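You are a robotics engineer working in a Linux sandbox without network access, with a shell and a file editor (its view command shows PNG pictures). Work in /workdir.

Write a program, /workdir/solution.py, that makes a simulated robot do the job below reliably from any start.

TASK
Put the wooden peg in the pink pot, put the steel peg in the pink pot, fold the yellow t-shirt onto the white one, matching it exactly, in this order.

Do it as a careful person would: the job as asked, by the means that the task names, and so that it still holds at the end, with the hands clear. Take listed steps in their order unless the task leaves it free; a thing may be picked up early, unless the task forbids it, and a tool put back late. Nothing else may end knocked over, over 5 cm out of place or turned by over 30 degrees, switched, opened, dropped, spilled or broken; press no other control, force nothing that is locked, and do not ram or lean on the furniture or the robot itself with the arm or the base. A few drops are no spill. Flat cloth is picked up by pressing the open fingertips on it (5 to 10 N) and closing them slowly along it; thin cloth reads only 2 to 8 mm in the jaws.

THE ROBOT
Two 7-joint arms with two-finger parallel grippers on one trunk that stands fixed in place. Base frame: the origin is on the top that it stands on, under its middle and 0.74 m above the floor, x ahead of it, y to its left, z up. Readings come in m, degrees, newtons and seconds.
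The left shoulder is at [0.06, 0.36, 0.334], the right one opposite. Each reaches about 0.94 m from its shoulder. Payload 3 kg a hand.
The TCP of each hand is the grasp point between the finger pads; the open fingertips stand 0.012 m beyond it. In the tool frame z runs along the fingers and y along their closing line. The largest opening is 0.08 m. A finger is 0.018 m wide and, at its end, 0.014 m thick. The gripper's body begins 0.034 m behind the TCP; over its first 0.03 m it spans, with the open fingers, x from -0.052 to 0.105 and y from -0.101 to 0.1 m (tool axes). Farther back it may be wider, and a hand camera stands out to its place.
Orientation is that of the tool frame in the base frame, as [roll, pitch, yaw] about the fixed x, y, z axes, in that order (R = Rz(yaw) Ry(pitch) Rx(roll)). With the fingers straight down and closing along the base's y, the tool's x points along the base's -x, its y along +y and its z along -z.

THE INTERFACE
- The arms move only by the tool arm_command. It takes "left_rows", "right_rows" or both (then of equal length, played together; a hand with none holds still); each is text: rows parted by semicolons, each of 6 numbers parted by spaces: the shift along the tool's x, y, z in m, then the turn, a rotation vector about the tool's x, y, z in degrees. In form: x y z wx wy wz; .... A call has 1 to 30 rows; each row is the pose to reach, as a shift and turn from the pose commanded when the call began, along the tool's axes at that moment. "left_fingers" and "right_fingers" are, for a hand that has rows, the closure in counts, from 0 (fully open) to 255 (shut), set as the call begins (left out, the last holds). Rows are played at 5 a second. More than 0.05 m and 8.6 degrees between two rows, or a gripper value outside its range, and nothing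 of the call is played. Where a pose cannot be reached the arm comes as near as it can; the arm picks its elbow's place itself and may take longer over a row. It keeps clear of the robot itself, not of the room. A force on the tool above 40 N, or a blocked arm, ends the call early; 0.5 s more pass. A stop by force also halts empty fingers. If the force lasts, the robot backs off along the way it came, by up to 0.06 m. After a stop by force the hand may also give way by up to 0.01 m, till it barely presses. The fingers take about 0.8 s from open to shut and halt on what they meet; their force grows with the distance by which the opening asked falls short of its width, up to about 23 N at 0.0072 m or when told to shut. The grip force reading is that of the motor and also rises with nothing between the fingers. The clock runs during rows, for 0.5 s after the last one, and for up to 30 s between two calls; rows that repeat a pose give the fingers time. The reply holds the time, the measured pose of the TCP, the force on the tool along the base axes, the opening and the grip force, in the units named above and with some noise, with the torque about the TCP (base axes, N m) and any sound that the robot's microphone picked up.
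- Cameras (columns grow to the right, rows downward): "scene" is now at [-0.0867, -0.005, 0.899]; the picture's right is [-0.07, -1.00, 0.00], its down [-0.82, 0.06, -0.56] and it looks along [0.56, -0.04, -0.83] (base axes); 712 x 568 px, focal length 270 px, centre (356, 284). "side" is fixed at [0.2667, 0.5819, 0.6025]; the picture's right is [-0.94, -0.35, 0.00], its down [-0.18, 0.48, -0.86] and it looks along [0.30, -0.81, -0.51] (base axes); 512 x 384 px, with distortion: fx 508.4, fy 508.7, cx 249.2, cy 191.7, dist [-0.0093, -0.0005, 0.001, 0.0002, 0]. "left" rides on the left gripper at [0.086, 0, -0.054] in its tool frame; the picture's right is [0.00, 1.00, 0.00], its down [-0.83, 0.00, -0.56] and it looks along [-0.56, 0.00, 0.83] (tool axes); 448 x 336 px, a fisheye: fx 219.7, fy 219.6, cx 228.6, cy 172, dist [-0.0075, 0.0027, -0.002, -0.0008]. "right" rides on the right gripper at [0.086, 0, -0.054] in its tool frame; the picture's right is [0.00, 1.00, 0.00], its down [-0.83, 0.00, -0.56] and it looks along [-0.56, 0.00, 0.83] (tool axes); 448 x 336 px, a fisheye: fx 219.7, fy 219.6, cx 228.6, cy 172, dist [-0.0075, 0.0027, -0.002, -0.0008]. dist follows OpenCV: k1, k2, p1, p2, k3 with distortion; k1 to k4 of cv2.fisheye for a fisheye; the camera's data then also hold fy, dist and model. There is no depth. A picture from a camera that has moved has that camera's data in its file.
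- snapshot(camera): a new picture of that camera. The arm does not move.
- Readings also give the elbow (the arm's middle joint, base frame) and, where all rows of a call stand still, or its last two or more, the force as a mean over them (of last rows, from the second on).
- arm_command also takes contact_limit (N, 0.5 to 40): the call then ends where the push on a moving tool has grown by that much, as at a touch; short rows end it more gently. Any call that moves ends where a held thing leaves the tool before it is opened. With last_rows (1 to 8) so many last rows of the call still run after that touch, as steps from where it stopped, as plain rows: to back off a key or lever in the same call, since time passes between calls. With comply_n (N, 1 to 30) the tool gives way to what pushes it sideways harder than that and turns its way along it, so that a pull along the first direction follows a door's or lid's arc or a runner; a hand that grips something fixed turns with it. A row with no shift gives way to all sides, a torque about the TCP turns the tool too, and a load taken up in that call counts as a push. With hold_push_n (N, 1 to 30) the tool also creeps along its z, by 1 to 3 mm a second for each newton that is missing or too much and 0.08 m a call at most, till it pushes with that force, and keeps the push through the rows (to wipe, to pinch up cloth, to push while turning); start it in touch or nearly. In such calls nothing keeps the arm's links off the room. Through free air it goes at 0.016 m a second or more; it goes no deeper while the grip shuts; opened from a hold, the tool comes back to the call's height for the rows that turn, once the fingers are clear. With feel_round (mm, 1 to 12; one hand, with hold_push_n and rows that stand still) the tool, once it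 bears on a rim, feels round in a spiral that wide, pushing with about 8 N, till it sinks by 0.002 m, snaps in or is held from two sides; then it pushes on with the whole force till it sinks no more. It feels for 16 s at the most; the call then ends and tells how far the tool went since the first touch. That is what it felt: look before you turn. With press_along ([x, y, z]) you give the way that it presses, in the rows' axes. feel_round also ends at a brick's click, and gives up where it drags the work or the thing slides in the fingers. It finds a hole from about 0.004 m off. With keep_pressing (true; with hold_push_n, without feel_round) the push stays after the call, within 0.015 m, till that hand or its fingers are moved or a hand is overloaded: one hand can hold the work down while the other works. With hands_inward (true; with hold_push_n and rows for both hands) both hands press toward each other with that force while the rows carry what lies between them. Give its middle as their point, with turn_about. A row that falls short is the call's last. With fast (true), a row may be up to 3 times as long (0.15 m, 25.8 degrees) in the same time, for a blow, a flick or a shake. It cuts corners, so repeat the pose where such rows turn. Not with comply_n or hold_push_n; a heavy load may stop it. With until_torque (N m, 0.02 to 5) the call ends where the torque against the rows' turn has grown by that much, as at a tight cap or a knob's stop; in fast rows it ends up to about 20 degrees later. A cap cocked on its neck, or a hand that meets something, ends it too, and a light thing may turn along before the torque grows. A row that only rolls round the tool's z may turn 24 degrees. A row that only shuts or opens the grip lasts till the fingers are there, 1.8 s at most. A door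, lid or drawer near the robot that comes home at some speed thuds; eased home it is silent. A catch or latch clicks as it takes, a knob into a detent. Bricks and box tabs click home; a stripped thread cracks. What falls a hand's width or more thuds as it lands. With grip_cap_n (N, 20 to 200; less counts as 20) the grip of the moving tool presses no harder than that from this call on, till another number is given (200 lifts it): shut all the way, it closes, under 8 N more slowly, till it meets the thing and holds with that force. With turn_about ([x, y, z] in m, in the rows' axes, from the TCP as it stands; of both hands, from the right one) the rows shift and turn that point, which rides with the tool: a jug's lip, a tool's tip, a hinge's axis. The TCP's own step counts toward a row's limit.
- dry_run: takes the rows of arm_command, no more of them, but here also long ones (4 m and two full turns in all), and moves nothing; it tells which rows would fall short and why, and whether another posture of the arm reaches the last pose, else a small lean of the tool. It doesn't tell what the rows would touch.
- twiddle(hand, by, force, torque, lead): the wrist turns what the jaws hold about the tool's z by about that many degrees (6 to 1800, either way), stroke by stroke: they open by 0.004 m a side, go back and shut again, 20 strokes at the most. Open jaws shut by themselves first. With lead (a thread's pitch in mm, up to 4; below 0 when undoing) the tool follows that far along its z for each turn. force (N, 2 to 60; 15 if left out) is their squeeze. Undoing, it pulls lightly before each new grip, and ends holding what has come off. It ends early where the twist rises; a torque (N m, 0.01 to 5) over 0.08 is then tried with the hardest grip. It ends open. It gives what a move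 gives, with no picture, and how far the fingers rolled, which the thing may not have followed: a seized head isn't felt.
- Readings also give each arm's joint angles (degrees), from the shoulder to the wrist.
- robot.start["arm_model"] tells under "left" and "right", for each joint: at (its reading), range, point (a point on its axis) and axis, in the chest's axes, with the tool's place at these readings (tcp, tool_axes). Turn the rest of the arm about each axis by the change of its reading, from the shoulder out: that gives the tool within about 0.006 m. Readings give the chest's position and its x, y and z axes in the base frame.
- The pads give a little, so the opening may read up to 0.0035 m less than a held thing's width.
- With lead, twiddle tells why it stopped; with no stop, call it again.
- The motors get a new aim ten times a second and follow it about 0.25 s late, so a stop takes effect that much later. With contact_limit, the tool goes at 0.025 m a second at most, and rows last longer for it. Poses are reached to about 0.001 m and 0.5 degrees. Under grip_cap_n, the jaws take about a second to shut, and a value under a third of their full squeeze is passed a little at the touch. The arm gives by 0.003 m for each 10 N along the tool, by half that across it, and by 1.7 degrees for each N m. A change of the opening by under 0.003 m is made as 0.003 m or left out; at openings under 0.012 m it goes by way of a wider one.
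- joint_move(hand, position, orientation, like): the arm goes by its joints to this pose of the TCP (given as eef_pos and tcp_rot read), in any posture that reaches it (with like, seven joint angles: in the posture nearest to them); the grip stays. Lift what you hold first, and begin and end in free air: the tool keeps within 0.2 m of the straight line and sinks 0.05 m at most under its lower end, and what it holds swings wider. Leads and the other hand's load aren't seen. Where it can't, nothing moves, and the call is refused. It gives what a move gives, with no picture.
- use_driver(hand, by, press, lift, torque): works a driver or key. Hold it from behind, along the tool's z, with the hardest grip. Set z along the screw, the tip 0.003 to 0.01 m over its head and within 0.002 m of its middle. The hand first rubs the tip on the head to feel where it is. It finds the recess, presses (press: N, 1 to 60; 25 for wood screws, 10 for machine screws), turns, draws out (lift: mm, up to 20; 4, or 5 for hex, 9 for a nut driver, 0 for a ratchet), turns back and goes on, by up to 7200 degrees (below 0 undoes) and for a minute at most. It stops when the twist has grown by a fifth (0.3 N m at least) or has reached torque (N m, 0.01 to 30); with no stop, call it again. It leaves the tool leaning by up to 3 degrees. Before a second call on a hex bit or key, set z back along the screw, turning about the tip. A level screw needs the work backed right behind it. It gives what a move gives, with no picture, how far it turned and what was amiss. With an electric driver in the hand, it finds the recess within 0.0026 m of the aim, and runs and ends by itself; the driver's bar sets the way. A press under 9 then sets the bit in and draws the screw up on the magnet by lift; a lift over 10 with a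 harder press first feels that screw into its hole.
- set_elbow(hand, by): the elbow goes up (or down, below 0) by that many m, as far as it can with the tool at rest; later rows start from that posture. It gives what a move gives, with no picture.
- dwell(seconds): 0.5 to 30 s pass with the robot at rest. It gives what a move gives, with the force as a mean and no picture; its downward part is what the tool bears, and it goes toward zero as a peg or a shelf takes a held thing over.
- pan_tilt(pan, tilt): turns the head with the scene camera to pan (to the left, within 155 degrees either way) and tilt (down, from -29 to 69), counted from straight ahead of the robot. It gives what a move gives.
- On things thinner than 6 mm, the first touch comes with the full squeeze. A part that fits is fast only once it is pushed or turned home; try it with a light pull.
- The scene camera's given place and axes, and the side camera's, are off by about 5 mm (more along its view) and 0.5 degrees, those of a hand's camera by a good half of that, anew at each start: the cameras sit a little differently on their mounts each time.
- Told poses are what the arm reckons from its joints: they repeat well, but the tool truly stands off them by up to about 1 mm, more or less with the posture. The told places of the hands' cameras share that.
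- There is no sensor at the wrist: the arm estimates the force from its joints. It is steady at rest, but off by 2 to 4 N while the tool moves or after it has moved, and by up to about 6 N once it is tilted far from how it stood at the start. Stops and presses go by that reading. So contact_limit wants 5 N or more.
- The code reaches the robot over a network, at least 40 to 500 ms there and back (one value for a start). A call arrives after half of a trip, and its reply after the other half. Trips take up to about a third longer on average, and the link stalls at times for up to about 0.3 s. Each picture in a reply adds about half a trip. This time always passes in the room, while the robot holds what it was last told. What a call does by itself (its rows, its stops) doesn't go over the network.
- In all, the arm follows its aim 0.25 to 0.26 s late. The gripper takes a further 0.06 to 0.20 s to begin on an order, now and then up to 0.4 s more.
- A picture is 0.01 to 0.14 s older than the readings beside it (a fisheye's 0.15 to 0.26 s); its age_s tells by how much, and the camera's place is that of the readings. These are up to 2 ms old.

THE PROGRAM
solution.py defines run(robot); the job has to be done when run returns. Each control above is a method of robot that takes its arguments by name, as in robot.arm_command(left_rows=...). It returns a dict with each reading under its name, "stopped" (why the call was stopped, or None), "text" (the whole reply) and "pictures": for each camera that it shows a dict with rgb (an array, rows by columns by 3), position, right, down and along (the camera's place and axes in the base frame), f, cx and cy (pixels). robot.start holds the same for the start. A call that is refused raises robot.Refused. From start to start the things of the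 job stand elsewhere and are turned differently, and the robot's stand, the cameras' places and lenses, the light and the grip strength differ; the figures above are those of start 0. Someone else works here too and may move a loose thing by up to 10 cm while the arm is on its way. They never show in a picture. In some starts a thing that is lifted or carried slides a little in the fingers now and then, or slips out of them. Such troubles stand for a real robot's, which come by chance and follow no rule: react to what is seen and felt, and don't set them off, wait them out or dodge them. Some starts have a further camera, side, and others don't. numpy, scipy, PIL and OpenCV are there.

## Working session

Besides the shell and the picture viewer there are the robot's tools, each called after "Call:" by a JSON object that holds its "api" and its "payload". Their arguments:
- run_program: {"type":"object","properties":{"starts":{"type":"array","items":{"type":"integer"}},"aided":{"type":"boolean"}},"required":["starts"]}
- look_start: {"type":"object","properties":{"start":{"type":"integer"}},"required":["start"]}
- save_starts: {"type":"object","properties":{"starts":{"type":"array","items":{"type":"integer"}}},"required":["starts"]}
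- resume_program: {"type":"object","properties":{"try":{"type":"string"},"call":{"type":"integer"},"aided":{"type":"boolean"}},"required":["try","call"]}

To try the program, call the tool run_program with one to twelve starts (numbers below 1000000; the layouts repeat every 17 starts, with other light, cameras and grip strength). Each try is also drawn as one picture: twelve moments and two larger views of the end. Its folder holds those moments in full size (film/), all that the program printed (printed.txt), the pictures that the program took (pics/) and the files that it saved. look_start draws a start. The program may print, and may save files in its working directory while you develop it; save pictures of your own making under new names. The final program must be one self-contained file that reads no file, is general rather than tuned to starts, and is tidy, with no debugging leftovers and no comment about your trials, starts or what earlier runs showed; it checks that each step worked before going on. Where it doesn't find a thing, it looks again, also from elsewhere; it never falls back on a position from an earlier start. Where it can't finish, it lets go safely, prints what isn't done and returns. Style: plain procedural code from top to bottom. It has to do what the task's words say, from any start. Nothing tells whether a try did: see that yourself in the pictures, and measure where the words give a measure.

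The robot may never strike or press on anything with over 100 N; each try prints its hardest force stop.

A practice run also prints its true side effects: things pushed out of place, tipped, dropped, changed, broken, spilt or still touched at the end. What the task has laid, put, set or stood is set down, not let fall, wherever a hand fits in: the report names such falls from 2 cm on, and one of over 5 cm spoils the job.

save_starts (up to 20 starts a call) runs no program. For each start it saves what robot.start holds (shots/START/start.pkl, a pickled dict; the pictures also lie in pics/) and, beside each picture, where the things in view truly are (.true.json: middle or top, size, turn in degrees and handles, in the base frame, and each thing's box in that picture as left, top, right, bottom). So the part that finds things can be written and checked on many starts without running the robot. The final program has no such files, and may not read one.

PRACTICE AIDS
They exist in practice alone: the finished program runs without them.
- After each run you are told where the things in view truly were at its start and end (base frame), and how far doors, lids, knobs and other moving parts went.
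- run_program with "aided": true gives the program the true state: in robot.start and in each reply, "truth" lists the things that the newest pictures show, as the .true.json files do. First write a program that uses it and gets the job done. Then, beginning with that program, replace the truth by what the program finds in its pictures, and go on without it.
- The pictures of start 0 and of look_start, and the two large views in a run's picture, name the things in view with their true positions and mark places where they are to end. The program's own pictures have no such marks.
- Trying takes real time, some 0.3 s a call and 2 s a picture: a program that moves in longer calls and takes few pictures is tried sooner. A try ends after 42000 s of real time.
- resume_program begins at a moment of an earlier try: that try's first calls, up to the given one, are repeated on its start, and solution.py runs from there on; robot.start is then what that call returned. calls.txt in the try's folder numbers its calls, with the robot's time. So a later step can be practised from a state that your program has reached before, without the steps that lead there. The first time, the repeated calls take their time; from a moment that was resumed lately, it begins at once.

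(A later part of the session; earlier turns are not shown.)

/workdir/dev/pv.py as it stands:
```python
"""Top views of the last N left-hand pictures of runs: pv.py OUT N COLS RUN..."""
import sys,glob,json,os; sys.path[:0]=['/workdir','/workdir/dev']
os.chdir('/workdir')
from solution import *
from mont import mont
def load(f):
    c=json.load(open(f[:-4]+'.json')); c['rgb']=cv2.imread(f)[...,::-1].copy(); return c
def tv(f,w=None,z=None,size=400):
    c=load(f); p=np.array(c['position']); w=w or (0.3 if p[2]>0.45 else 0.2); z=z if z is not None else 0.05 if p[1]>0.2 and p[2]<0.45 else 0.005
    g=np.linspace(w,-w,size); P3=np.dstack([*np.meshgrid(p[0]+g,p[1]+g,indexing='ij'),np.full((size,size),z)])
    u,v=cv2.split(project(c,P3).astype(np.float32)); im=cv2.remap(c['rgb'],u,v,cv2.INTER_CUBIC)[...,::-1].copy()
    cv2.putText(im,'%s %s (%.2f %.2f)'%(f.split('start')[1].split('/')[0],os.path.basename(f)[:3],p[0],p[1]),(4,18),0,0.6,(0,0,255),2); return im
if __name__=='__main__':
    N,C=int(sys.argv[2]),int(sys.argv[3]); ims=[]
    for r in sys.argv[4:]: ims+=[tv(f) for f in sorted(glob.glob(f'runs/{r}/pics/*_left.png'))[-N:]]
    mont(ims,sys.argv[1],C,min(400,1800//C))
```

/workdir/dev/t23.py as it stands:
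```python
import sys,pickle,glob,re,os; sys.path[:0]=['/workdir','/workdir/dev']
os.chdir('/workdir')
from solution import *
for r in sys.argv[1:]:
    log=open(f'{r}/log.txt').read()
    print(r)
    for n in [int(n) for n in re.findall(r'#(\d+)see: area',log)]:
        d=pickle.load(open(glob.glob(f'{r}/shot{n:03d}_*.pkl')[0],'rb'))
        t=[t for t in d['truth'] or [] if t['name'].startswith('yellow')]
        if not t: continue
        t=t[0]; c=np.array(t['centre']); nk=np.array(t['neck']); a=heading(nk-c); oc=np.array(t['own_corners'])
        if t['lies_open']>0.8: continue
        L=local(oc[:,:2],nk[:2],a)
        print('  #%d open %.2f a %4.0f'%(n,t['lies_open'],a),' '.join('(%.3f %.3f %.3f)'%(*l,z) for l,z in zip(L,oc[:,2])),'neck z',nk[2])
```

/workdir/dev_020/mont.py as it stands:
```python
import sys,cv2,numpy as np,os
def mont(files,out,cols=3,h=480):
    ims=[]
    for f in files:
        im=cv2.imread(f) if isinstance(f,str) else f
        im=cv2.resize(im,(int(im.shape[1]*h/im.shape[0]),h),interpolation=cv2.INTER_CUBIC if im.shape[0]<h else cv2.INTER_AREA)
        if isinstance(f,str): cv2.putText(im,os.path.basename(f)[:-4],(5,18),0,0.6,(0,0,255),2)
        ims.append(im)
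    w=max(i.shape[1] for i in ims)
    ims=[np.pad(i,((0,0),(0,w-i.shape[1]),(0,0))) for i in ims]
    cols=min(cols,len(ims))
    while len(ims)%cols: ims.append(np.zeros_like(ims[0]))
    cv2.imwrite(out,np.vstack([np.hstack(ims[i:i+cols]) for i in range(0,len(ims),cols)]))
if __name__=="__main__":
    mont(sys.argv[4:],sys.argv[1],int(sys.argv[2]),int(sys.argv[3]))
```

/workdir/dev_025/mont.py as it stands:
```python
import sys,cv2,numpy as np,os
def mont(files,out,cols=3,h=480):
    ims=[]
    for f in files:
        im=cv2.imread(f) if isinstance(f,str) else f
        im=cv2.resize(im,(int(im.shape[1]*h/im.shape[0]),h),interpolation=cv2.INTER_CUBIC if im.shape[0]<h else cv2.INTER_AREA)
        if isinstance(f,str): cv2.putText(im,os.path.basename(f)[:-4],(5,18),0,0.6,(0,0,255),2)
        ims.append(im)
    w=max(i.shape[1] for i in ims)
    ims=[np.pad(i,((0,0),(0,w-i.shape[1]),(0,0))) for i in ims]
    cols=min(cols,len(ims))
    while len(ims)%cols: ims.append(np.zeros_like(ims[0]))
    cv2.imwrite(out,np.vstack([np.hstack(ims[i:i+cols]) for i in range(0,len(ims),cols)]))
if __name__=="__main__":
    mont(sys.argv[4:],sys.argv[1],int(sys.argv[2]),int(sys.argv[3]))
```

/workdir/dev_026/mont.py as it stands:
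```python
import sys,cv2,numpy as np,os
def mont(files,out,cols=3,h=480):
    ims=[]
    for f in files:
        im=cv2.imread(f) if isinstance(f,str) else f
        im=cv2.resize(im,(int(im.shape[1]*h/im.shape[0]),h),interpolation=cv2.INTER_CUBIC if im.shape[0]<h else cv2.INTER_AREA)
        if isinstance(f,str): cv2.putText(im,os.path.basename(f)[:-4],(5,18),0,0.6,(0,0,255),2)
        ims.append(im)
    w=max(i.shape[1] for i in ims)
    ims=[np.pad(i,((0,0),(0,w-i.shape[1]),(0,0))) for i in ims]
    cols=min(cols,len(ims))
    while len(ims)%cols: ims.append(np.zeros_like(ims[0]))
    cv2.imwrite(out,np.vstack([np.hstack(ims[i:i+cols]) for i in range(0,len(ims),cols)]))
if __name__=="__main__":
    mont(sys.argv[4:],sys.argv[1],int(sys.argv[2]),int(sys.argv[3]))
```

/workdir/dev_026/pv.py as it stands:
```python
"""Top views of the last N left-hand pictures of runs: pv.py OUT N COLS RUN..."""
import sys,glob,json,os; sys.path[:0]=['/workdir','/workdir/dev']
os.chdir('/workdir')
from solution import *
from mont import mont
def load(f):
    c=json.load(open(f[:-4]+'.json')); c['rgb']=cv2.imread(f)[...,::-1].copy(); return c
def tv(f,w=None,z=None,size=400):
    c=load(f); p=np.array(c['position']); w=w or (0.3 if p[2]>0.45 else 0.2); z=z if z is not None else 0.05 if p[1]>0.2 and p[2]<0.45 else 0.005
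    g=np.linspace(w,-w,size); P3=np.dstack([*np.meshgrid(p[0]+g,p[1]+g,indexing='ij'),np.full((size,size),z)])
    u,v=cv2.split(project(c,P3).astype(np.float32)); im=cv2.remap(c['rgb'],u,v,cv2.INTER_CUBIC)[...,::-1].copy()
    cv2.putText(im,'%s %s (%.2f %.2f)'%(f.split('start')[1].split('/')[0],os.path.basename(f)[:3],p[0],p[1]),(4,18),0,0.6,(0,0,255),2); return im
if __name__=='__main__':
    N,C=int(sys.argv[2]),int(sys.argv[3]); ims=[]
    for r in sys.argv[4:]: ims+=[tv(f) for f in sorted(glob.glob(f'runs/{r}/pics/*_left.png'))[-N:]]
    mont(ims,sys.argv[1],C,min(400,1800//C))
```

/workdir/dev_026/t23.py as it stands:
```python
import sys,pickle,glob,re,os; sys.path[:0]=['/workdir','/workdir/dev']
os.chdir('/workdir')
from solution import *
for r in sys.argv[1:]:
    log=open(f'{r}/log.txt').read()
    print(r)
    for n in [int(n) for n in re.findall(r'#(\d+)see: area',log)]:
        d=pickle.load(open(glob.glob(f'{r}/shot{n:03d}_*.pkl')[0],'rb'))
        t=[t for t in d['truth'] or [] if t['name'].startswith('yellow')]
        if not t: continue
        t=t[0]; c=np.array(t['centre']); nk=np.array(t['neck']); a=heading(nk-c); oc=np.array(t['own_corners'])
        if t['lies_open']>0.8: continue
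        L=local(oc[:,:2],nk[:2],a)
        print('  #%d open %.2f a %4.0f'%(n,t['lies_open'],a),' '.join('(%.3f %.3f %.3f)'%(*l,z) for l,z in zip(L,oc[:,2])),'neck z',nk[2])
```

Call:
{"api": "run_program", "payload": {"starts": [270,287,255,256,262,263,264,265,266,258,261,267], "aided": true}}

```text
start 270: the program ran to its end; ended at 164 s after 75 calls; force stops 1, the hardest at 40 N; side effects: none; picture: runs/028_start270/film.png
truly, at the start (base frame, m): wooden peg middle [0.219, -0.171, 0.008], turned 38.0 degrees; pink pot middle [0.083, -0.096, 0.025], turned 38.0 degrees; steel peg middle [0.151, -0.259, 0.008], turned 45.0 degrees; yellow t-shirt middle [0.338, 0.102, 0.032], its own corners (two of the hem, then the upper outer ends) [[0.397, 0.049, 0.001], [0.34, 0.094, 0.001], [0.372, 0.206, 0.001], [0.322, 0.009, 0.001]], the middle of its top edge [0.294, 0.177, 0.005], 20% lying open; folded white t-shirt middle [0.636, 0.349, 0.031], turned 46.0 degrees; folded blue t-shirt middle [0.634, 0.346, 0.01], turned 44.0 degrees
truly, at the end (base frame, m): wooden peg middle [0.134, -0.223, 0.008], turned 38.0 degrees; pink pot middle [0.084, -0.097, 0.025], turned 38.0 degrees; steel peg middle [0.151, -0.259, 0.008], turned 45.0 degrees; yellow t-shirt middle [0.338, 0.102, 0.032], its own corners (two of the hem, then the upper outer ends) [[0.397, 0.049, 0.001], [0.34, 0.094, 0.001], [0.372, 0.206, 0.001], [0.322, 0.009, 0.001]], the middle of its top edge [0.294, 0.177, 0.005], 20% lying open; folded white t-shirt middle [0.636, 0.349, 0.031], turned 46.0 degrees; folded blue t-shirt middle [0.634, 0.346, 0.01], turned 44.0 degrees; blue washing trug middle [0.457, 0.617, 0.043], turned -45.0 degrees
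Stopped: the wooden peg could not be put in the pot
Not done: put the wooden peg in the pot; put the steel peg in the pot; fold the yellow shirt; match it to the white one

start 287: the program ran to its end; ended at 338 s after 138 calls; force stops 0; side effects: none; picture: runs/028_start287/film.png
truly, at the start (base frame, m): wooden peg middle [0.219, -0.171, 0.008], turned 38.0 degrees; pink pot middle [0.083, -0.096, 0.025], turned 38.0 degrees; steel peg middle [0.151, -0.259, 0.008], turned 45.0 degrees; yellow t-shirt middle [0.338, 0.102, 0.032], its own corners (two of the hem, then the upper outer ends) [[0.397, 0.049, 0.001], [0.34, 0.094, 0.001], [0.372, 0.206, 0.001], [0.322, 0.009, 0.001]], the middle of its top edge [0.294, 0.177, 0.005], 20% lying open
truly, at the end (base frame, m): wooden peg middle [0.083, -0.096, 0.012], turned -25.0 degrees; pink pot middle [0.083, -0.096, 0.025], turned 38.0 degrees; steel peg middle [0.081, -0.098, 0.028], turned -26.0 degrees; yellow t-shirt middle [0.645, 0.341, 0.055], its own corners (two of the hem, then the upper outer ends) [[0.545, 0.382, 0.05], [0.611, 0.449, 0.052], [0.663, 0.419, 0.055], [0.594, 0.314, 0.05]], the middle of its top edge [0.559, 0.408, 0.049], 26% lying open; folded white t-shirt middle [0.638, 0.35, 0.031], turned 45.0 degrees; folded blue t-shirt middle [0.638, 0.347, 0.01], turned 44.0 degrees; blue washing trug middle [0.457, 0.617, 0.043], turned -45.0 degrees
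Done.

start 255: the program ran to its end; ended at 363 s after 169 calls; force stops 0; side effects: none; picture: runs/028_start255/film.png
truly, at the start (base frame, m): wooden peg middle [0.642, -0.232, 0.008], turned 88.0 degrees; pink pot middle [0.456, -0.303, 0.025], turned -18.0 degrees; steel peg middle [0.62, -0.354, 0.008], turned 94.0 degrees; yellow t-shirt middle [0.523, 0.079, 0.032], its own corners (two of the hem, then the upper outer ends) [[0.444, 0.075, 0.001], [0.516, 0.083, 0.001], [0.572, -0.019, 0.001], [0.468, 0.156, 0.001]], the middle of its top edge [0.607, 0.057, 0.005], 20% lying open; folded white t-shirt middle [0.566, 0.453, 0.031], turned 89.0 degrees; folded blue t-shirt middle [0.558, 0.45, 0.01], turned 90.0 degrees
truly, at the end (base frame, m): wooden peg middle [0.458, -0.301, 0.012], turned 91.0 degrees; pink pot middle [0.456, -0.303, 0.025], turned -18.0 degrees; steel peg middle [0.453, -0.304, 0.028], turned 180.0 degrees; yellow t-shirt middle [0.58, 0.457, 0.057], its own corners (two of the hem, then the upper outer ends) [[0.504, 0.401, 0.043], [0.538, 0.522, 0.056], [0.557, 0.521, 0.066], [0.516, 0.471, 0.057]], the middle of its top edge [0.452, 0.477, 0.039], 30% lying open; folded white t-shirt middle [0.573, 0.455, 0.031], turned 86.0 degrees; folded blue t-shirt middle [0.564, 0.454, 0.01], turned 86.0 degrees; blue washing trug middle [0.297, 0.526, 0.043], turned 1.0 degrees
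Done.

start 256: the program ran to its end; ended at 321 s after 144 calls; force stops 0; side effects: none; picture: runs/028_start256/film.png
truly, at the start (base frame, m): wooden peg middle [0.646, -0.149, 0.008], turned -71.0 degrees; pink pot middle [0.513, -0.149, 0.025], turned -68.0 degrees; steel peg middle [0.614, -0.293, 0.008], turned 85.0 degrees; yellow t-shirt middle [0.523, 0.179, 0.032], its own corners (two of the hem, then the upper outer ends) [[0.444, 0.175, 0.001], [0.516, 0.183, 0.001], [0.572, 0.081, 0.001], [0.468, 0.256, 0.001]], the middle of its top edge [0.607, 0.157, 0.005], 20% lying open
truly, at the end (base frame, m): wooden peg middle [0.516, -0.15, 0.012], turned -72.0 degrees; pink pot middle [0.513, -0.149, 0.025], turned -68.0 degrees; steel peg middle [0.521, -0.146, 0.028], turned 19.0 degrees; yellow t-shirt middle [0.556, 0.562, 0.056], its own corners (two of the hem, then the upper outer ends) [[0.473, 0.535, 0.045], [0.504, 0.617, 0.065], [0.522, 0.626, 0.054], [0.516, 0.526, 0.06]], the middle of its top edge [0.432, 0.576, 0.043], 28% lying open; folded white t-shirt middle [0.541, 0.566, 0.031], turned 84.0 degrees; folded blue t-shirt middle [0.542, 0.567, 0.01], turned 83.0 degrees; blue washing trug middle [0.229, 0.571, 0.043], turned -5.0 degrees
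Done.

start 262: the program ran to its end; ended at 315 s after 140 calls; force stops 0; side effects: none; picture: runs/028_start262/film.png
truly, at the start (base frame, m): wooden peg middle [0.645, -0.139, 0.008], turned 1.0 degrees; pink pot middle [0.507, -0.194, 0.025], turned -15.0 degrees; steel peg middle [0.62, -0.25, 0.008], turned 90.0 degrees; yellow t-shirt middle [0.517, 0.161, 0.032], its own corners (two of the hem, then the upper outer ends) [[0.596, 0.165, 0.001], [0.524, 0.157, 0.001], [0.468, 0.259, 0.001], [0.572, 0.084, 0.001]], the middle of its top edge [0.433, 0.183, 0.005], 20% lying open
truly, at the end (base frame, m): wooden peg middle [0.508, -0.193, 0.012], turned 6.0 degrees; pink pot middle [0.507, -0.194, 0.025], turned -15.0 degrees; steel peg middle [0.502, -0.193, 0.028], turned 95.0 degrees; yellow t-shirt middle [0.561, 0.56, 0.056], its own corners (two of the hem, then the upper outer ends) [[0.477, 0.522, 0.046], [0.487, 0.603, 0.051], [0.521, 0.619, 0.064], [0.535, 0.515, 0.061]], the middle of its top edge [0.441, 0.565, 0.042], 27% lying open; folded white t-shirt middle [0.553, 0.564, 0.031], turned 88.0 degrees; folded blue t-shirt middle [0.554, 0.563, 0.01], turned 87.0 degrees
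Done.

start 263: the program ran to its end; ended at 317 s after 147 calls; force stops 1, the hardest at 47 N; side effects: none; picture: runs/028_start263/film.png
truly, at the start (base frame, m): wooden peg middle [0.616, -0.16, 0.008], turned 155.0 degrees; pink pot middle [0.473, -0.251, 0.025], turned -40.0 degrees; steel peg middle [0.654, -0.275, 0.008], turned 90.0 degrees; yellow t-shirt middle [0.517, 0.161, 0.032], its own corners (two of the hem, then the upper outer ends) [[0.596, 0.165, 0.001], [0.524, 0.157, 0.001], [0.468, 0.259, 0.001], [0.572, 0.084, 0.001]], the middle of its top edge [0.433, 0.183, 0.005], 20% lying open
truly, at the end (base frame, m): wooden peg middle [0.472, -0.253, 0.012], turned 155.0 degrees; pink pot middle [0.473, -0.251, 0.025], turned -40.0 degrees; steel peg middle [0.471, -0.251, 0.028], turned 65.0 degrees; yellow t-shirt middle [0.554, 0.53, 0.057], its own corners (two of the hem, then the upper outer ends) [[0.469, 0.509, 0.055], [0.458, 0.584, 0.046], [0.505, 0.551, 0.053], [0.527, 0.495, 0.056]], the middle of its top edge [0.452, 0.505, 0.043], 25% lying open; folded white t-shirt middle [0.549, 0.532, 0.031], turned 94.0 degrees; folded blue t-shirt middle [0.547, 0.526, 0.01], turned 93.0 degrees
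Done.

start 264: the program ran to its end; ended at 324 s after 146 calls; force stops 1, the hardest at 52 N; side effects: none; picture: runs/028_start264/film.png
truly, at the start (base frame, m): wooden peg middle [0.645, -0.162, 0.008], turned 172.0 degrees; pink pot middle [0.471, -0.222, 0.025], turned 69.0 degrees; steel peg middle [0.631, -0.299, 0.008], turned -157.0 degrees; yellow t-shirt middle [0.523, 0.179, 0.032], its own corners (two of the hem, then the upper outer ends) [[0.444, 0.175, 0.001], [0.516, 0.183, 0.001], [0.572, 0.081, 0.001], [0.468, 0.256, 0.001]], the middle of its top edge [0.607, 0.157, 0.005], 20% lying open
truly, at the end (base frame, m): wooden peg middle [0.469, -0.225, 0.012], turned 169.0 degrees; pink pot middle [0.471, -0.222, 0.025], turned 69.0 degrees; steel peg middle [0.468, -0.223, 0.028], turned -103.0 degrees; yellow t-shirt middle [0.566, 0.592, 0.056], its own corners (two of the hem, then the upper outer ends) [[0.488, 0.57, 0.052], [0.495, 0.642, 0.054], [0.524, 0.654, 0.063], [0.527, 0.546, 0.053]], the middle of its top edge [0.443, 0.596, 0.043], 26% lying open; folded white t-shirt middle [0.549, 0.59, 0.031], turned 91.0 degrees; folded blue t-shirt middle [0.549, 0.586, 0.01], turned 90.0 degrees
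Done.

start 265: the program ran to its end; ended at 324 s after 158 calls; force stops 0; side effects: none; picture: runs/028_start265/film.png
truly, at the start (base frame, m): wooden peg middle [0.623, -0.132, 0.008], turned -18.0 degrees; pink pot middle [0.494, -0.175, 0.025], turned 61.0 degrees; steel peg middle [0.628, -0.288, 0.008], turned 55.0 degrees; yellow t-shirt middle [0.517, 0.161, 0.032], its own corners (two of the hem, then the upper outer ends) [[0.596, 0.165, 0.001], [0.524, 0.157, 0.001], [0.468, 0.259, 0.001], [0.572, 0.084, 0.001]], the middle of its top edge [0.433, 0.183, 0.005], 20% lying open
truly, at the end (base frame, m): wooden peg middle [0.497, -0.177, 0.012], turned -16.0 degrees; pink pot middle [0.494, -0.175, 0.025], turned 61.0 degrees; steel peg middle [0.492, -0.173, 0.028], turned 72.0 degrees; yellow t-shirt middle [0.571, 0.552, 0.056], its own corners (two of the hem, then the upper outer ends) [[0.475, 0.513, 0.057], [0.472, 0.584, 0.05], [0.527, 0.598, 0.059], [0.561, 0.495, 0.054]], the middle of its top edge [0.463, 0.539, 0.049], 25% lying open; folded white t-shirt middle [0.547, 0.556, 0.031], turned 90.0 degrees; folded blue t-shirt middle [0.548, 0.554, 0.01], turned 89.0 degrees; blue washing trug middle [0.248, 0.575, 0.043], turned -6.0 degrees
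Stopped: the shirt does not lie squarely on the pile
Not done: match it to the white one

start 266: the program ran to its end; ended at 333 s after 154 calls; force stops 0; side effects: none; picture: runs/028_start266/film.png
truly, at the start (base frame, m): wooden peg middle [0.649, -0.147, 0.008], turned -18.0 degrees; pink pot middle [0.518, -0.185, 0.025], turned 100.0 degrees; steel peg middle [0.617, -0.302, 0.008], turned -3.0 degrees; yellow t-shirt middle [0.517, 0.161, 0.032], its own corners (two of the hem, then the upper outer ends) [[0.596, 0.165, 0.001], [0.524, 0.157, 0.001], [0.468, 0.259, 0.001], [0.572, 0.084, 0.001]], the middle of its top edge [0.433, 0.183, 0.005], 20% lying open; folded white t-shirt middle [0.543, 0.579, 0.031], turned 84.0 degrees; folded blue t-shirt middle [0.545, 0.581, 0.01], turned 81.0 degrees
truly, at the end (base frame, m): wooden peg middle [0.519, -0.184, 0.012], turned -14.0 degrees; pink pot middle [0.518, -0.185, 0.025], turned 100.0 degrees; steel peg middle [0.517, -0.181, 0.028], turned 78.0 degrees; yellow t-shirt middle [0.531, 0.587, 0.054], its own corners (two of the hem, then the upper outer ends) [[0.442, 0.508, 0.011], [0.468, 0.67, 0.046], [0.525, 0.67, 0.062], [0.442, 0.499, 0.023]], the middle of its top edge [0.432, 0.638, 0.032], 30% lying open; folded white t-shirt middle [0.545, 0.588, 0.031], turned 80.0 degrees; folded blue t-shirt middle [0.547, 0.591, 0.01], turned 80.0 degrees
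Stopped: the shirt does not lie squarely on the pile
Not done: match it to the white one

start 258: the program ran to its end; ended at 288 s after 139 calls; force stops 0; side effects: none; picture: runs/028_start258/film.png
truly, at the start (base frame, m): wooden peg middle [0.613, -0.123, 0.008], turned -54.0 degrees; pink pot middle [0.47, -0.215, 0.025], turned -54.0 degrees; steel peg middle [0.607, -0.271, 0.008], turned 59.0 degrees; yellow t-shirt middle [0.517, 0.161, 0.032], its own corners (two of the hem, then the upper outer ends) [[0.596, 0.165, 0.001], [0.524, 0.157, 0.001], [0.468, 0.259, 0.001], [0.572, 0.084, 0.001]], the middle of its top edge [0.433, 0.183, 0.005], 20% lying open
truly, at the end (base frame, m): wooden peg middle [0.471, -0.215, 0.012], turned -53.0 degrees; pink pot middle [0.47, -0.215, 0.025], turned -54.0 degrees; steel peg middle [0.47, -0.215, 0.028], turned 36.0 degrees; yellow t-shirt middle [0.53, 0.537, 0.055], its own corners (two of the hem, then the upper outer ends) [[0.437, 0.439, 0.023], [0.472, 0.606, 0.059], [0.508, 0.602, 0.059], [0.475, 0.444, 0.053]], the middle of its top edge [0.423, 0.568, 0.034], 29% lying open; folded white t-shirt middle [0.538, 0.541, 0.031], turned 84.0 degrees; folded blue t-shirt middle [0.539, 0.542, 0.01], turned 83.0 degrees
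Done.

start 261: the program ran to its end; ended at 310 s after 135 calls; force stops 1, the hardest at 53 N; side effects: none; picture: runs/028_start261/film.png
truly, at the start (base frame, m): wooden peg middle [0.652, -0.125, 0.008], turned -101.0 degrees; pink pot middle [0.491, -0.21, 0.025], turned 76.0 degrees; steel peg middle [0.623, -0.309, 0.008], turned 17.0 degrees; yellow t-shirt middle [0.517, 0.161, 0.032], its own corners (two of the hem, then the upper outer ends) [[0.596, 0.165, 0.001], [0.524, 0.157, 0.001], [0.468, 0.259, 0.001], [0.572, 0.084, 0.001]], the middle of its top edge [0.433, 0.183, 0.005], 20% lying open
truly, at the end (base frame, m): wooden peg middle [0.491, -0.211, 0.012], turned -101.0 degrees; pink pot middle [0.491, -0.21, 0.025], turned 76.0 degrees; steel peg middle [0.493, -0.212, 0.028], turned -11.0 degrees; yellow t-shirt middle [0.561, 0.552, 0.056], its own corners (two of the hem, then the upper outer ends) [[0.464, 0.504, 0.046], [0.483, 0.602, 0.054], [0.534, 0.607, 0.061], [0.514, 0.498, 0.054]], the middle of its top edge [0.451, 0.55, 0.043], 25% lying open; folded white t-shirt middle [0.551, 0.549, 0.031], turned 92.0 degrees; folded blue t-shirt middle [0.55, 0.545, 0.01], turned 90.0 degrees; blue washing trug middle [0.265, 0.606, 0.043], turned 0.0 degrees
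Done.

start 267: the program ran to its end; ended at 328 s after 148 calls; force stops 0; side effects: none; picture: runs/028_start267/film.png
truly, at the start (base frame, m): wooden peg middle [0.608, -0.166, 0.008], turned 148.0 degrees; pink pot middle [0.485, -0.224, 0.025], turned 111.0 degrees; steel peg middle [0.617, -0.29, 0.008], turned 46.0 degrees; yellow t-shirt middle [0.523, 0.179, 0.032], its own corners (two of the hem, then the upper outer ends) [[0.444, 0.175, 0.001], [0.516, 0.183, 0.001], [0.572, 0.081, 0.001], [0.468, 0.256, 0.001]], the middle of its top edge [0.607, 0.157, 0.005], 20% lying open
truly, at the end (base frame, m): wooden peg middle [0.484, -0.225, 0.012], turned 149.0 degrees; pink pot middle [0.485, -0.224, 0.025], turned 111.0 degrees; steel peg middle [0.486, -0.223, 0.028], turned 59.0 degrees; yellow t-shirt middle [0.558, 0.547, 0.056], its own corners (two of the hem, then the upper outer ends) [[0.477, 0.475, 0.043], [0.461, 0.578, 0.049], [0.536, 0.59, 0.057], [0.525, 0.482, 0.059]], the middle of its top edge [0.44, 0.543, 0.043], 27% lying open; folded white t-shirt middle [0.548, 0.547, 0.031], turned 91.0 degrees; folded blue t-shirt middle [0.548, 0.543, 0.01], turned 90.0 degrees; blue washing trug middle [0.242, 0.581, 0.043], turned -10.0 degrees
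Done.
```

```bash
cd /workdir; python3 dev/t24.py runs/028_start{287,255,256,262,263,264,265,266,258,261,267}; python3 dev/pv.py v/m.png 1 4 028_start{287,255,256,262,263,264,265,266,258,261,267}
```

```text
028_start287 [0.205 0.171] s -0.110 0.112 (0.223) t -0.099 0.095 (0.195) widths 0.192 0.184 0.167 print 0.033 -0.006
028_start255 [0.216 0.19 ] s -0.124 0.113 (0.237) t -0.099 0.104 (0.203) widths 0.189 0.197 0.190 print 0.013 -0.010
028_start256 [0.216 0.176] s -0.121 0.123 (0.244) t -0.099 0.094 (0.193) widths 0.186 0.191 0.181 print 0.029 -0.006
028_start262 [0.21  0.167] s -0.119 0.107 (0.226) t -0.095 0.088 (0.184) widths 0.179 0.175 0.169 print 0.016 -0.009
028_start263 [0.207 0.156] s -0.120 0.107 (0.227) t -0.095 0.097 (0.192) widths 0.192 0.177 0.155 print 0.025 -0.013
028_start264 [0.214 0.163] s -0.112 0.121 (0.233) t -0.087 0.094 (0.181) widths 0.176 0.175 0.163 print 0.033 -0.003
028_start265 [0.209 0.172] s -0.095 0.125 (0.220) t -0.099 0.087 (0.187) widths 0.181 0.177 0.169 print 0.046 -0.007
                           s -0.095 0.126 (0.221) t -0.099 0.088 (0.187) widths 0.181 0.178 0.169 print 0.047 -0.006
                           s -0.095 0.126 (0.221) t -0.099 0.087 (0.187) widths 0.181 0.178 0.169 print 0.047 -0.007
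028_start266 [0.211 0.172] s -0.132 0.104 (0.236) t -0.130 0.115 (0.245) widths 0.234 0.206 0.155 print 0.012 0.012
028_start258 [0.21  0.169] s -0.121 0.103 (0.225) t -0.113 0.099 (0.212) widths 0.209 0.190 0.164 print 0.006 0.004
028_start261 [0.209 0.167] s -0.113 0.113 (0.226) t -0.088 0.097 (0.185) widths 0.180 0.182 0.164 print 0.031 0.001
028_start267 [0.204 0.172] s -0.116 0.115 (0.231) t -0.106 0.091 (0.197) widths 0.187 0.187 0.175 print 0.033 0.006
```

View /workdir/v/m.png

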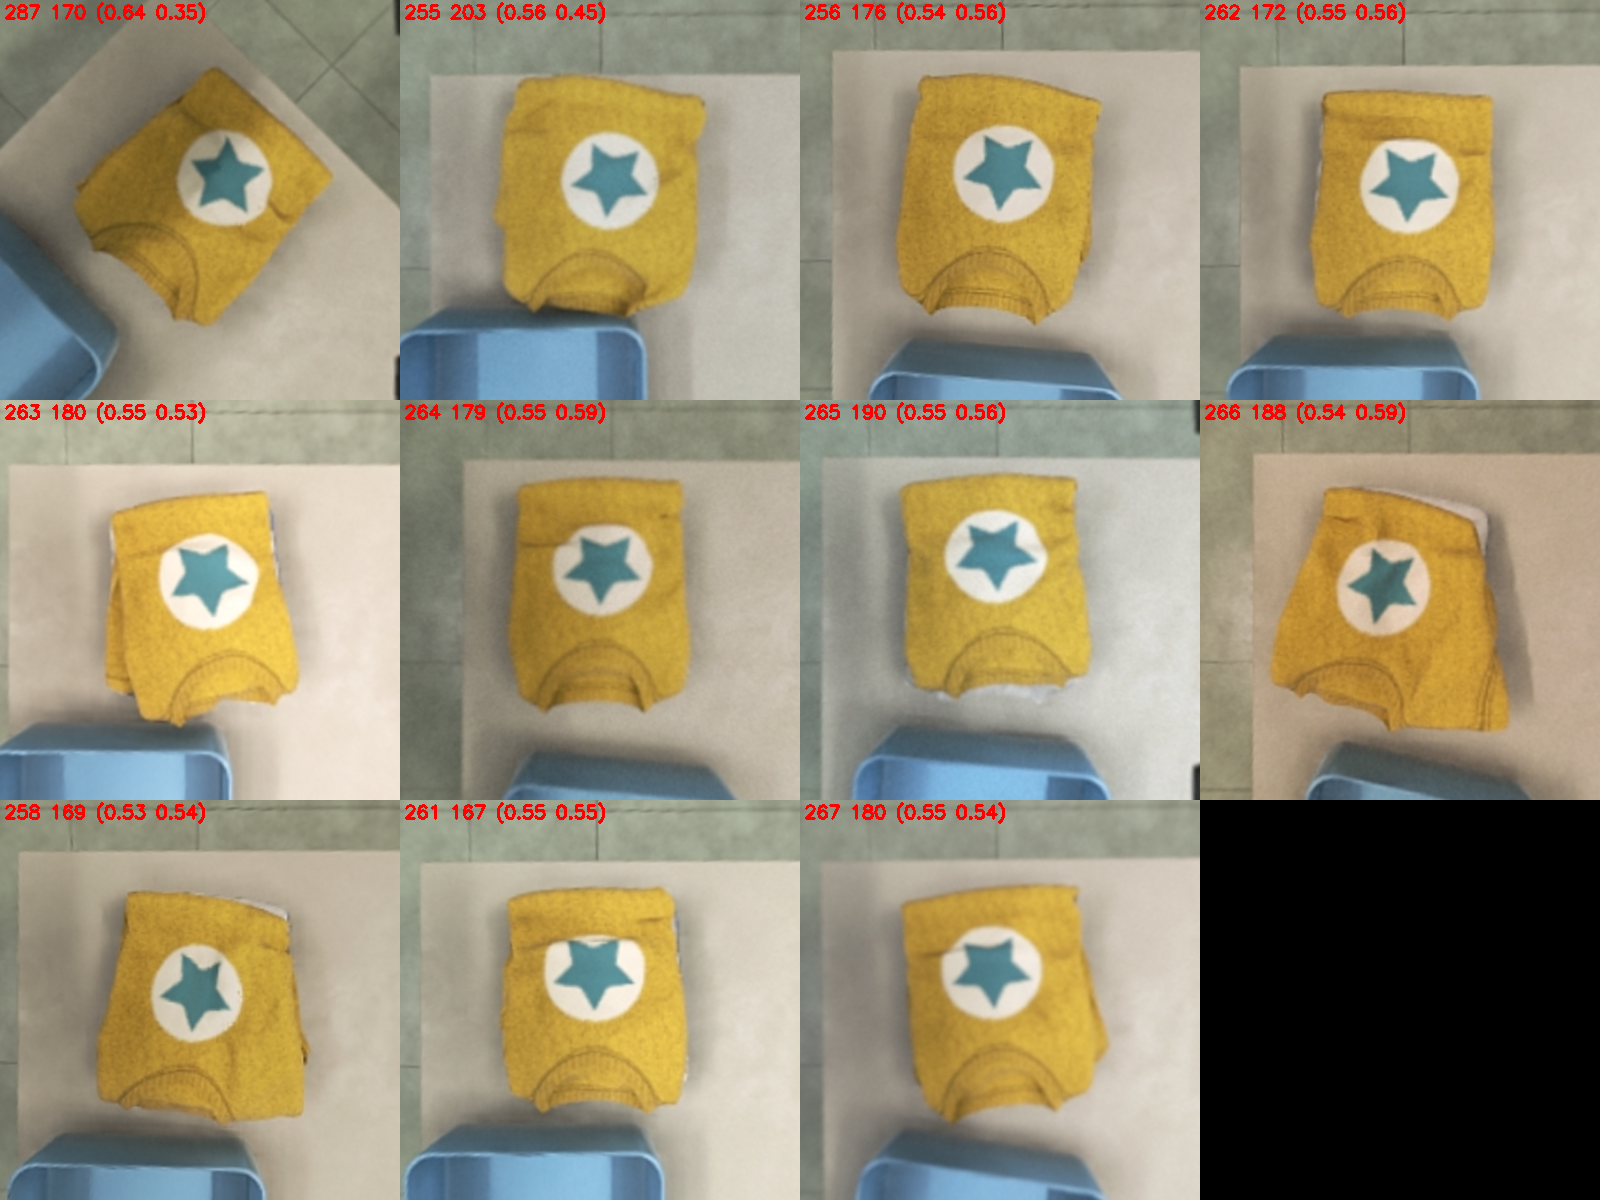

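```bash
cd /workdir; for k in 266 258 265 263; do echo "== $k"; awk '/ packet /{f=1} f' runs/028_start$k/log.txt | grep -E "packet|misfit|shut|pressed|resync|unwind" | sed -E 's/ real=[0-9]+//; s/F\[[^]]*, ([^],]*)\]/F\1/g' | cut -c1-230; done; python3 dev/t23.py runs/028_start{266,258,263} | grep -v "open 0.[267][0-9] a .*neck z 0.00[15]$"
```

```text
== 266
   packet [0.528 0.102] 32 [0.210 0.173] fill 0.997 True
   unwind left [39 -14 -48 129 -36 62 -80] [-31 -10 18 131 -21 56 -92]
   unwind right [20 12 12 127 -4 42 -87] [38 12 -6 127 1.600 42 -91]
   unwind left [-4 -21 40 161 22 37 -41] [32 -17 0.800 162 0.200 35 -25]
[pressed] t=234.8 | l 0.405 0.107 0.019 -57 0 0 F10.3 w0.0518 | r 0.485 -0.009 0.020 122 -0 -1 F9.3 w0.0518
[shut] t=236.2 | l 0.423 0.119 0.020 -57 0 0 F7.6 w0.0059 | r 0.502 0.003 0.021 122 0 -0 F10.7 w0.0066
   packet [0.444 0.025] 24 [0.211 0.172] fill 0.997 True
   unwind right [41 -9 -10 154 -2.400 35 -81] [36 -9 -5 154 -0.900 35 -82]
[pressed] t=277.8 | l 0.322 0.046 0.019 -65 0 0 F8.7 w0.0518 | r 0.381 -0.082 0.020 114 0 -1 F10.8 w0.0518
[shut] t=279.2 | l 0.342 0.054 0.019 -66 0 0 F9.4 w0.0059 | r 0.401 -0.074 0.020 114 0 -0 F10.9 w0.0038
[pressed] t=285.6 | l 0.342 0.054 0.019 -66 0 0 F7.3 w0.0059 | r 0.388 -0.078 0.020 114 0 -1 F9.3 w0.0581
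[shut] t=287.1 | l 0.342 0.054 0.019 -66 0 0 F7.4 w0.0059 | r 0.410 -0.068 0.020 115 -0 -0 F11.2 w0.0021
[pressed] t=293.2 | l 0.342 0.054 0.019 -66 0 0 F7.4 w0.0059 | r 0.394 -0.076 0.019 114 -0 -1 F10.2 w0.0640
[shut] t=294.7 | l 0.342 0.054 0.019 -66 0 0 F7.2 w0.0059 | r 0.419 -0.064 0.020 114 -0 -0 F9.8 w0.0021
   unwind left [84 -21 -58 128 -36 78 -48] [-6 -11 25 129 -16 69 -64]
   packet [0.499 0.303] 170 [0.210 0.226] fill 0.892 False
   misfit [-0.015 0.016 0.009 0.029]
   packet [0.529 0.580] 165 [0.211 0.226] fill 0.893 False
    need(stack(packet), "the shirt does not lie squarely on the pile")
== 258
   packet [0.539 0.081] 28 [0.206 0.170] fill 0.998 True
   unwind left [44 -17 -48 131 -37 65 -75] [-23 -12 16 132 -21 58 -87]
   unwind left [-1.700 -16 36 158 16 36 -42] [31 -14 1.100 159 0.700 35 -31]
[pressed] t=197.9 | l 0.420 0.098 0.020 -63 0 0 F8.7 w0.0514 | r 0.489 -0.025 0.021 117 0 -1 F11.6 w0.0518
[shut] t=199.2 | l 0.439 0.107 0.020 -62 0 0 F9.1 w0.0070 | r 0.507 -0.015 0.022 117 0 -0 F10.5 w0.0063
   packet [0.434 0.017] 13 [0.209 0.169] fill 0.998 True
[pressed] t=234.1 | l 0.318 0.063 0.019 -78 0 0 F7.6 w0.0518 | r 0.355 -0.073 0.020 103 0 -1 F11.9 w0.0518
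[shut] t=235.5 | l 0.340 0.067 0.019 -78 0 0 F9.6 w0.0063 | r 0.377 -0.067 0.021 103 0 -0 F13.1 w0.0030
[pressed] t=241.3 | l 0.339 0.067 0.019 -77 0 0 F9.7 w0.0063 | r 0.362 -0.071 0.021 103 0 -1 F9.9 w0.0577
[shut] t=242.7 | l 0.339 0.067 0.019 -77 0 0 F9.6 w0.0063 | r 0.387 -0.066 0.021 103 0 -0 F10.6 w0.0022
[pressed] t=248.6 | l 0.339 0.067 0.019 -77 0 0 F9.5 w0.0063 | r 0.369 -0.070 0.020 103 0 -1 F9.1 w0.0644
[shut] t=249.9 | l 0.340 0.067 0.019 -77 0 0 F9.6 w0.0063 | r 0.397 -0.064 0.021 102 0 -1 F9.5 w0.0022
   unwind left [96 -22 -67 124 -38 80 -45] [-5 -9 27 126 -17 70 -62]
   packet [0.511 0.285] 176 [0.209 0.196] fill 0.944 True
   misfit [-0.015 -0.0010 -0.000 0.015]
   packet [0.528 0.531] 174 [0.210 0.195] fill 0.947 True
== 265
   packet [0.505 0.130] 36 [0.211 0.173] fill 0.991 True
   unwind left [31 -15 -37 132 -34 62 -79] [-23 -12 14 133 -22 57 -88]
   unwind right [20 12 16 127 -5 42 -87] [30 12 6 127 -1.400 41 -90]
   unwind left [1.900 -25 34 164 20 42 -37] [32 -21 0.500 165 0.000 40 -22]
[pressed] t=202.2 | l 0.382 0.128 0.019 -54 0 1 F9.3 w0.0517 | r 0.466 0.015 0.020 126 0 -1 F7.1 w0.0518
[shut] t=203.5 | l 0.400 0.140 0.019 -54 0 0 F8.4 w0.0058 | r 0.483 0.028 0.021 126 0 -0 F9.5 w0.0070
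   packet [0.349 0.008] 40 [0.209 0.172] fill 0.995 True
   unwind left [57 -22 13 165 7 40 13] [66 -21 3 165 1.800 40 17]
[pressed] t=241.8 | l 0.227 -0.002 0.019 -50 0 0 F7.8 w0.0517 | r 0.319 -0.109 0.020 130 0 -1 F11.2 w0.0517
[shut] t=243.2 | l 0.244 0.011 0.019 -50 0 -0 F7.9 w0.0056 | r 0.336 -0.095 0.021 130 -0 -1 F8.7 w0.0070
   unwind left [123 -18 -91 114 -36 81 -46] [44 1.000 -18 116 -20 74 -57]
   packet [0.575 0.247] 188 [0.202 0.171] fill 0.996 True
   misfit [0.006 -0.012 -0.027 0.000]
   unwind right [28 46 15 68 -12 59 -54] [38 46 -0.200 68 0.200 58 -59]
   unwind left [20 16 -25 115 9 50 -92] [7 15 -11 115 4 50 -89]
   resync left [0.000 -0.000 0.016 0.000 -0.000 0.000] None [right hand out of reach, approached as far as the arm can: row 6 (row 6: the arm is stretched; short by 0.02 m and 5.0 degrees)]
   resync right [0.000 0.000 0.037 0.000 2.900 -4] None [right hand out of reach, approached as far as the arm can: row 6 (row 6: the arm is stretched; short by 0.02 m and 5.0 degrees)]
[pressed] t=273.6 | l 0.662 0.330 0.074 -82 -0 0 F0.9 w0.0520 | r 0.675 0.189 0.095 98 3 -4 F-2.2 w0.0520
   resync left [0.000 -0.000 0.016 0.000 -0.000 0.000] None [right hand out of reach, approached as far as the arm can: row 1 (row 1: the arm is stretched; short by 0.004 m and 1.0 degrees)]
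   resync right [-0.0010 0.000 0.036 0.000 2.700 -4] None [right hand out of reach, approached as far as the arm can: row 1 (row 1: the arm is stretched; short by 0.004 m and 1.0 degrees)]
[pressed] t=274.5 | l 0.661 0.330 0.074 -82 -0 0 F0.8 w0.0520 | r 0.674 0.189 0.094 98 3 -4 F-2.4 w0.0520
   resync left [0.000 -0.000 0.016 0.000 -0.000 0.000] None [right hand out of reach, approached as far as the arm can: row 1 (row 1: the arm is stretched; short by 0.004 m and 1.0 degrees)]
   resync right [-0.000 -0.0010 0.035 0.000 2.600 -4] None [right hand out of reach, approached as far as the arm can: row 1 (row 1: the arm is stretched; short by 0.004 m and 1.0 degrees)]
[pressed] t=275.5 | l 0.661 0.330 0.074 -82 -0 0 F0.9 w0.0520 | r 0.674 0.188 0.093 98 3 -4 F-2.9 w0.0520
   unwind left [-15 0.900 41 116 -20 74 -57] [10 0.900 16 116 -20 74 -57]
   packet [0.575 0.247] 186 [0.203 0.171] fill 0.996 True
   misfit [0.007 -0.012 -0.028 0.000]
   resync left [-0.000 0.000 0.016 0.000 -0.000 0.000] None [right hand out of reach, approached as far as the arm can: row 6 (row 6: the arm is stretched; short by 0.017 m and 4.0 degrees)]
   resync right [-0.0020 -0.0010 0.032 -0.100 2.600 -4] None [right hand out of reach, approached as far as the arm can: row 6 (row 6: the arm is stretched; short by 0.017 m and 4.0 degrees)]
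[pressed] t=295.0 | l 0.662 0.329 0.074 -84 -0 0 F2.2 w0.0520 | r 0.673 0.186 0.090 96 3 -3 F-0.7 w0.0520
   resync left [-0.000 0.000 0.016 -0.000 -0.000 0.000] None [right hand out of reach, approached as far as the arm can: row 1 (row 1: the arm is stretched; short by 0.004 m and 1.0 degrees)]
   resync right [-0.0020 -0.0020 0.032 -0.100 2.200 -3] None [right hand out of reach, approached as far as the arm can: row 1 (row 1: the arm is stretched; short by 0.004 m and 1.0 degrees)]
[pressed] t=295.7 | l 0.662 0.328 0.074 -84 -0 0 F3.0 w0.0520 | r 0.672 0.185 0.089 96 2 -3 F-1.0 w0.0520
   resync left [-0.000 0.000 0.016 0.000 -0.000 0.000] None [right hand out of reach, approached as far as the arm can: row 1 (row 1: the arm is stretched; short by 0.004 m and 1.0 degrees)]
   resync right [-0.0040 -0.0020 0.030 -0.100 2.000 -3.000] None [right hand out of reach, approached as far as the arm can: row 1 (row 1: the arm is stretched; short by 0.004 m and 1.0 degrees)]
[pressed] t=296.7 | l 0.662 0.329 0.074 -84 -0 0 F3.0 w0.0520 | r 0.671 0.185 0.088 96 2 -3 F0.8 w0.0520
   unwind left [-16 1.100 42 116 -20 74 -57] [9 0.800 17 116 -20 74 -57]
   packet [0.575 0.247] 186 [0.203 0.171] fill 0.996 True
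   misfit [0.007 -0.012 -0.027 0.000]
   packet [0.566 0.562] 184 [0.203 0.171] fill 0.997 True
    need(stack(packet), "the shirt does not lie squarely on the pile")
== 263
   packet [0.536 0.089] 27 [0.205 0.156] fill 1.000 True
   unwind left [46 -14 -48 129 -35 65 -75] [-24 -10 18 130 -21 58 -86]
   unwind left [-2.300 -18 36 159 17 36 -44] [30 -14 0.700 160 -0.100 35 -32]
[pressed] t=231.3 | l 0.417 0.106 0.019 -63 0 1 F7.7 w0.0522 | r 0.485 -0.018 0.020 117 0 -1 F7.5 w0.0525
[shut] t=232.8 | l 0.437 0.116 0.019 -63 0 0 F8.0 w0.0055 | r 0.504 -0.007 0.020 118 -0 -0 F7.2 w0.0055
   packet [0.443 -0.048] 12 [0.207 0.156] fill 0.999 True
[pressed] t=271.9 | l 0.332 0.000 0.019 -78 0 0 F8.3 w0.0520 | r 0.362 -0.138 0.019 102 0 -1 F8.6 w0.0520
[shut] t=273.4 | l 0.353 0.004 0.019 -78 0 0 F8.8 w0.0053 | r 0.384 -0.133 0.019 102 0 -0 F10.0 w0.0057
   unwind left [135 -27 -97 108 -42 87 -40] [49 6 -22 111 -17 74 -57]
   packet [0.570 0.224] 189 [0.207 0.176] fill 0.945 True
   misfit [-0.011 -0.0020 -0.0030 -0.0030]
   unwind left [37 -13 -41 130 -33 63 -78] [-23 -10 16 131 -21 58 -86]
   packet [0.541 0.536] 188 [0.209 0.175] fill 0.946 True
runs/028_start266
  #17 open 0.60 a  158 (0.076 0.185 0.005) (0.150 -0.112 0.002) (-0.053 -0.231 0.010) (-0.154 0.154 0.028) neck z 0.006
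  #20 open 0.73 a   39 (-0.438 -0.107 0.007) (-0.416 0.070 0.018) (-0.080 0.065 0.023) (-0.121 -0.138 0.008) neck z 0.002
  #21 open 0.51 a   31 (-0.422 -0.016 0.011) (-0.422 0.010 0.018) (-0.102 0.062 0.020) (-0.096 -0.042 0.024) neck z 0.002
  #22 open 0.26 a   31 (-0.003 -0.010 0.005) (-0.016 0.038 0.006) (-0.092 0.065 0.015) (-0.088 -0.043 0.018) neck z 0.002
  #25 open 0.26 a   22 (-0.007 -0.011 0.004) (-0.017 0.035 0.006) (-0.092 0.065 0.014) (-0.091 -0.042 0.019) neck z 0.002
  #26 open 0.30 a  157 (-0.069 0.111 0.011) (-0.017 -0.046 0.046) (-0.069 -0.071 0.062) (-0.073 0.120 0.024) neck z 0.032
  #28 open 0.30 a  153 (-0.068 0.111 0.011) (-0.017 -0.045 0.046) (-0.068 -0.071 0.062) (-0.073 0.119 0.023) neck z 0.032
runs/028_start258
  #14 open 0.61 a  157 (0.085 0.200 0.010) (0.167 -0.103 0.002) (-0.034 -0.230 0.009) (-0.153 0.156 0.023) neck z 0.006
  #17 open 0.72 a   36 (-0.446 -0.089 0.013) (-0.412 0.066 0.016) (-0.076 0.055 0.020) (-0.139 -0.155 0.011) neck z 0.002
  #18 open 0.50 a   28 (-0.426 -0.015 0.020) (-0.418 0.015 0.018) (-0.087 0.054 0.022) (-0.103 -0.053 0.022) neck z 0.002
  #19 open 0.25 a   28 (-0.001 -0.017 0.004) (-0.021 0.040 0.010) (-0.078 0.053 0.018) (-0.096 -0.050 0.020) neck z 0.003
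  #22 open 0.25 a   15 (-0.007 -0.017 0.004) (-0.023 0.040 0.011) (-0.082 0.053 0.017) (-0.100 -0.050 0.019) neck z 0.002
  #23 open 0.29 a  166 (-0.049 0.120 0.024) (-0.036 -0.050 0.060) (-0.072 -0.057 0.059) (-0.085 0.104 0.053) neck z 0.034
  #25 open 0.29 a  164 (-0.049 0.120 0.023) (-0.036 -0.050 0.059) (-0.072 -0.056 0.059) (-0.084 0.105 0.053) neck z 0.034
runs/028_start263
  #17 open 0.61 a  168 (0.123 0.173 0.005) (0.144 -0.137 0.002) (-0.072 -0.229 0.010) (-0.120 0.172 0.025) neck z 0.006
  #20 open 0.74 a   36 (-0.440 -0.093 0.014) (-0.416 0.079 0.019) (-0.079 0.045 0.020) (-0.145 -0.198 0.013) neck z 0.002
  #21 open 0.47 a   25 (-0.419 -0.001 0.024) (-0.423 0.011 0.012) (-0.087 0.034 0.015) (-0.093 -0.030 0.030) neck z 0.002
  #22 open 0.24 a   24 (-0.009 -0.010 0.004) (-0.016 0.032 0.006) (-0.087 0.032 0.013) (-0.082 -0.030 0.024) neck z 0.002
  #25 open 0.23 a    9 (-0.009 -0.008 0.003) (-0.017 0.034 0.006) (-0.087 0.032 0.012) (-0.083 -0.030 0.024) neck z 0.002
  #26 open 0.25 a -165 (-0.016 0.000 0.055) (-0.024 -0.075 0.046) (-0.062 -0.032 0.053) (-0.070 0.028 0.056) neck z 0.043
  #28 open 0.25 a -166 (-0.017 0.000 0.055) (-0.025 -0.075 0.046) (-0.062 -0.032 0.053) (-0.070 0.028 0.056) neck z 0.043
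```

```bash
cd /workdir; python3 dev/pv.py v/m.png 8 8 028_start{266,258,263}; python3 - <<'EOF'
import sys,glob; sys.path[:0]=['/workdir','/workdir/dev']
from pv import *
ims=[]
for k in (266,258,263):
    fs=sorted(glob.glob(f'runs/028_start{k}/pics/*_left.png'))[-8:]
    ims+=[tv(fs[i]) for i in (0,1,2,5,6)]
mont(ims,'v/m.png',5,380)
EOF
```

```text
(no output)
```

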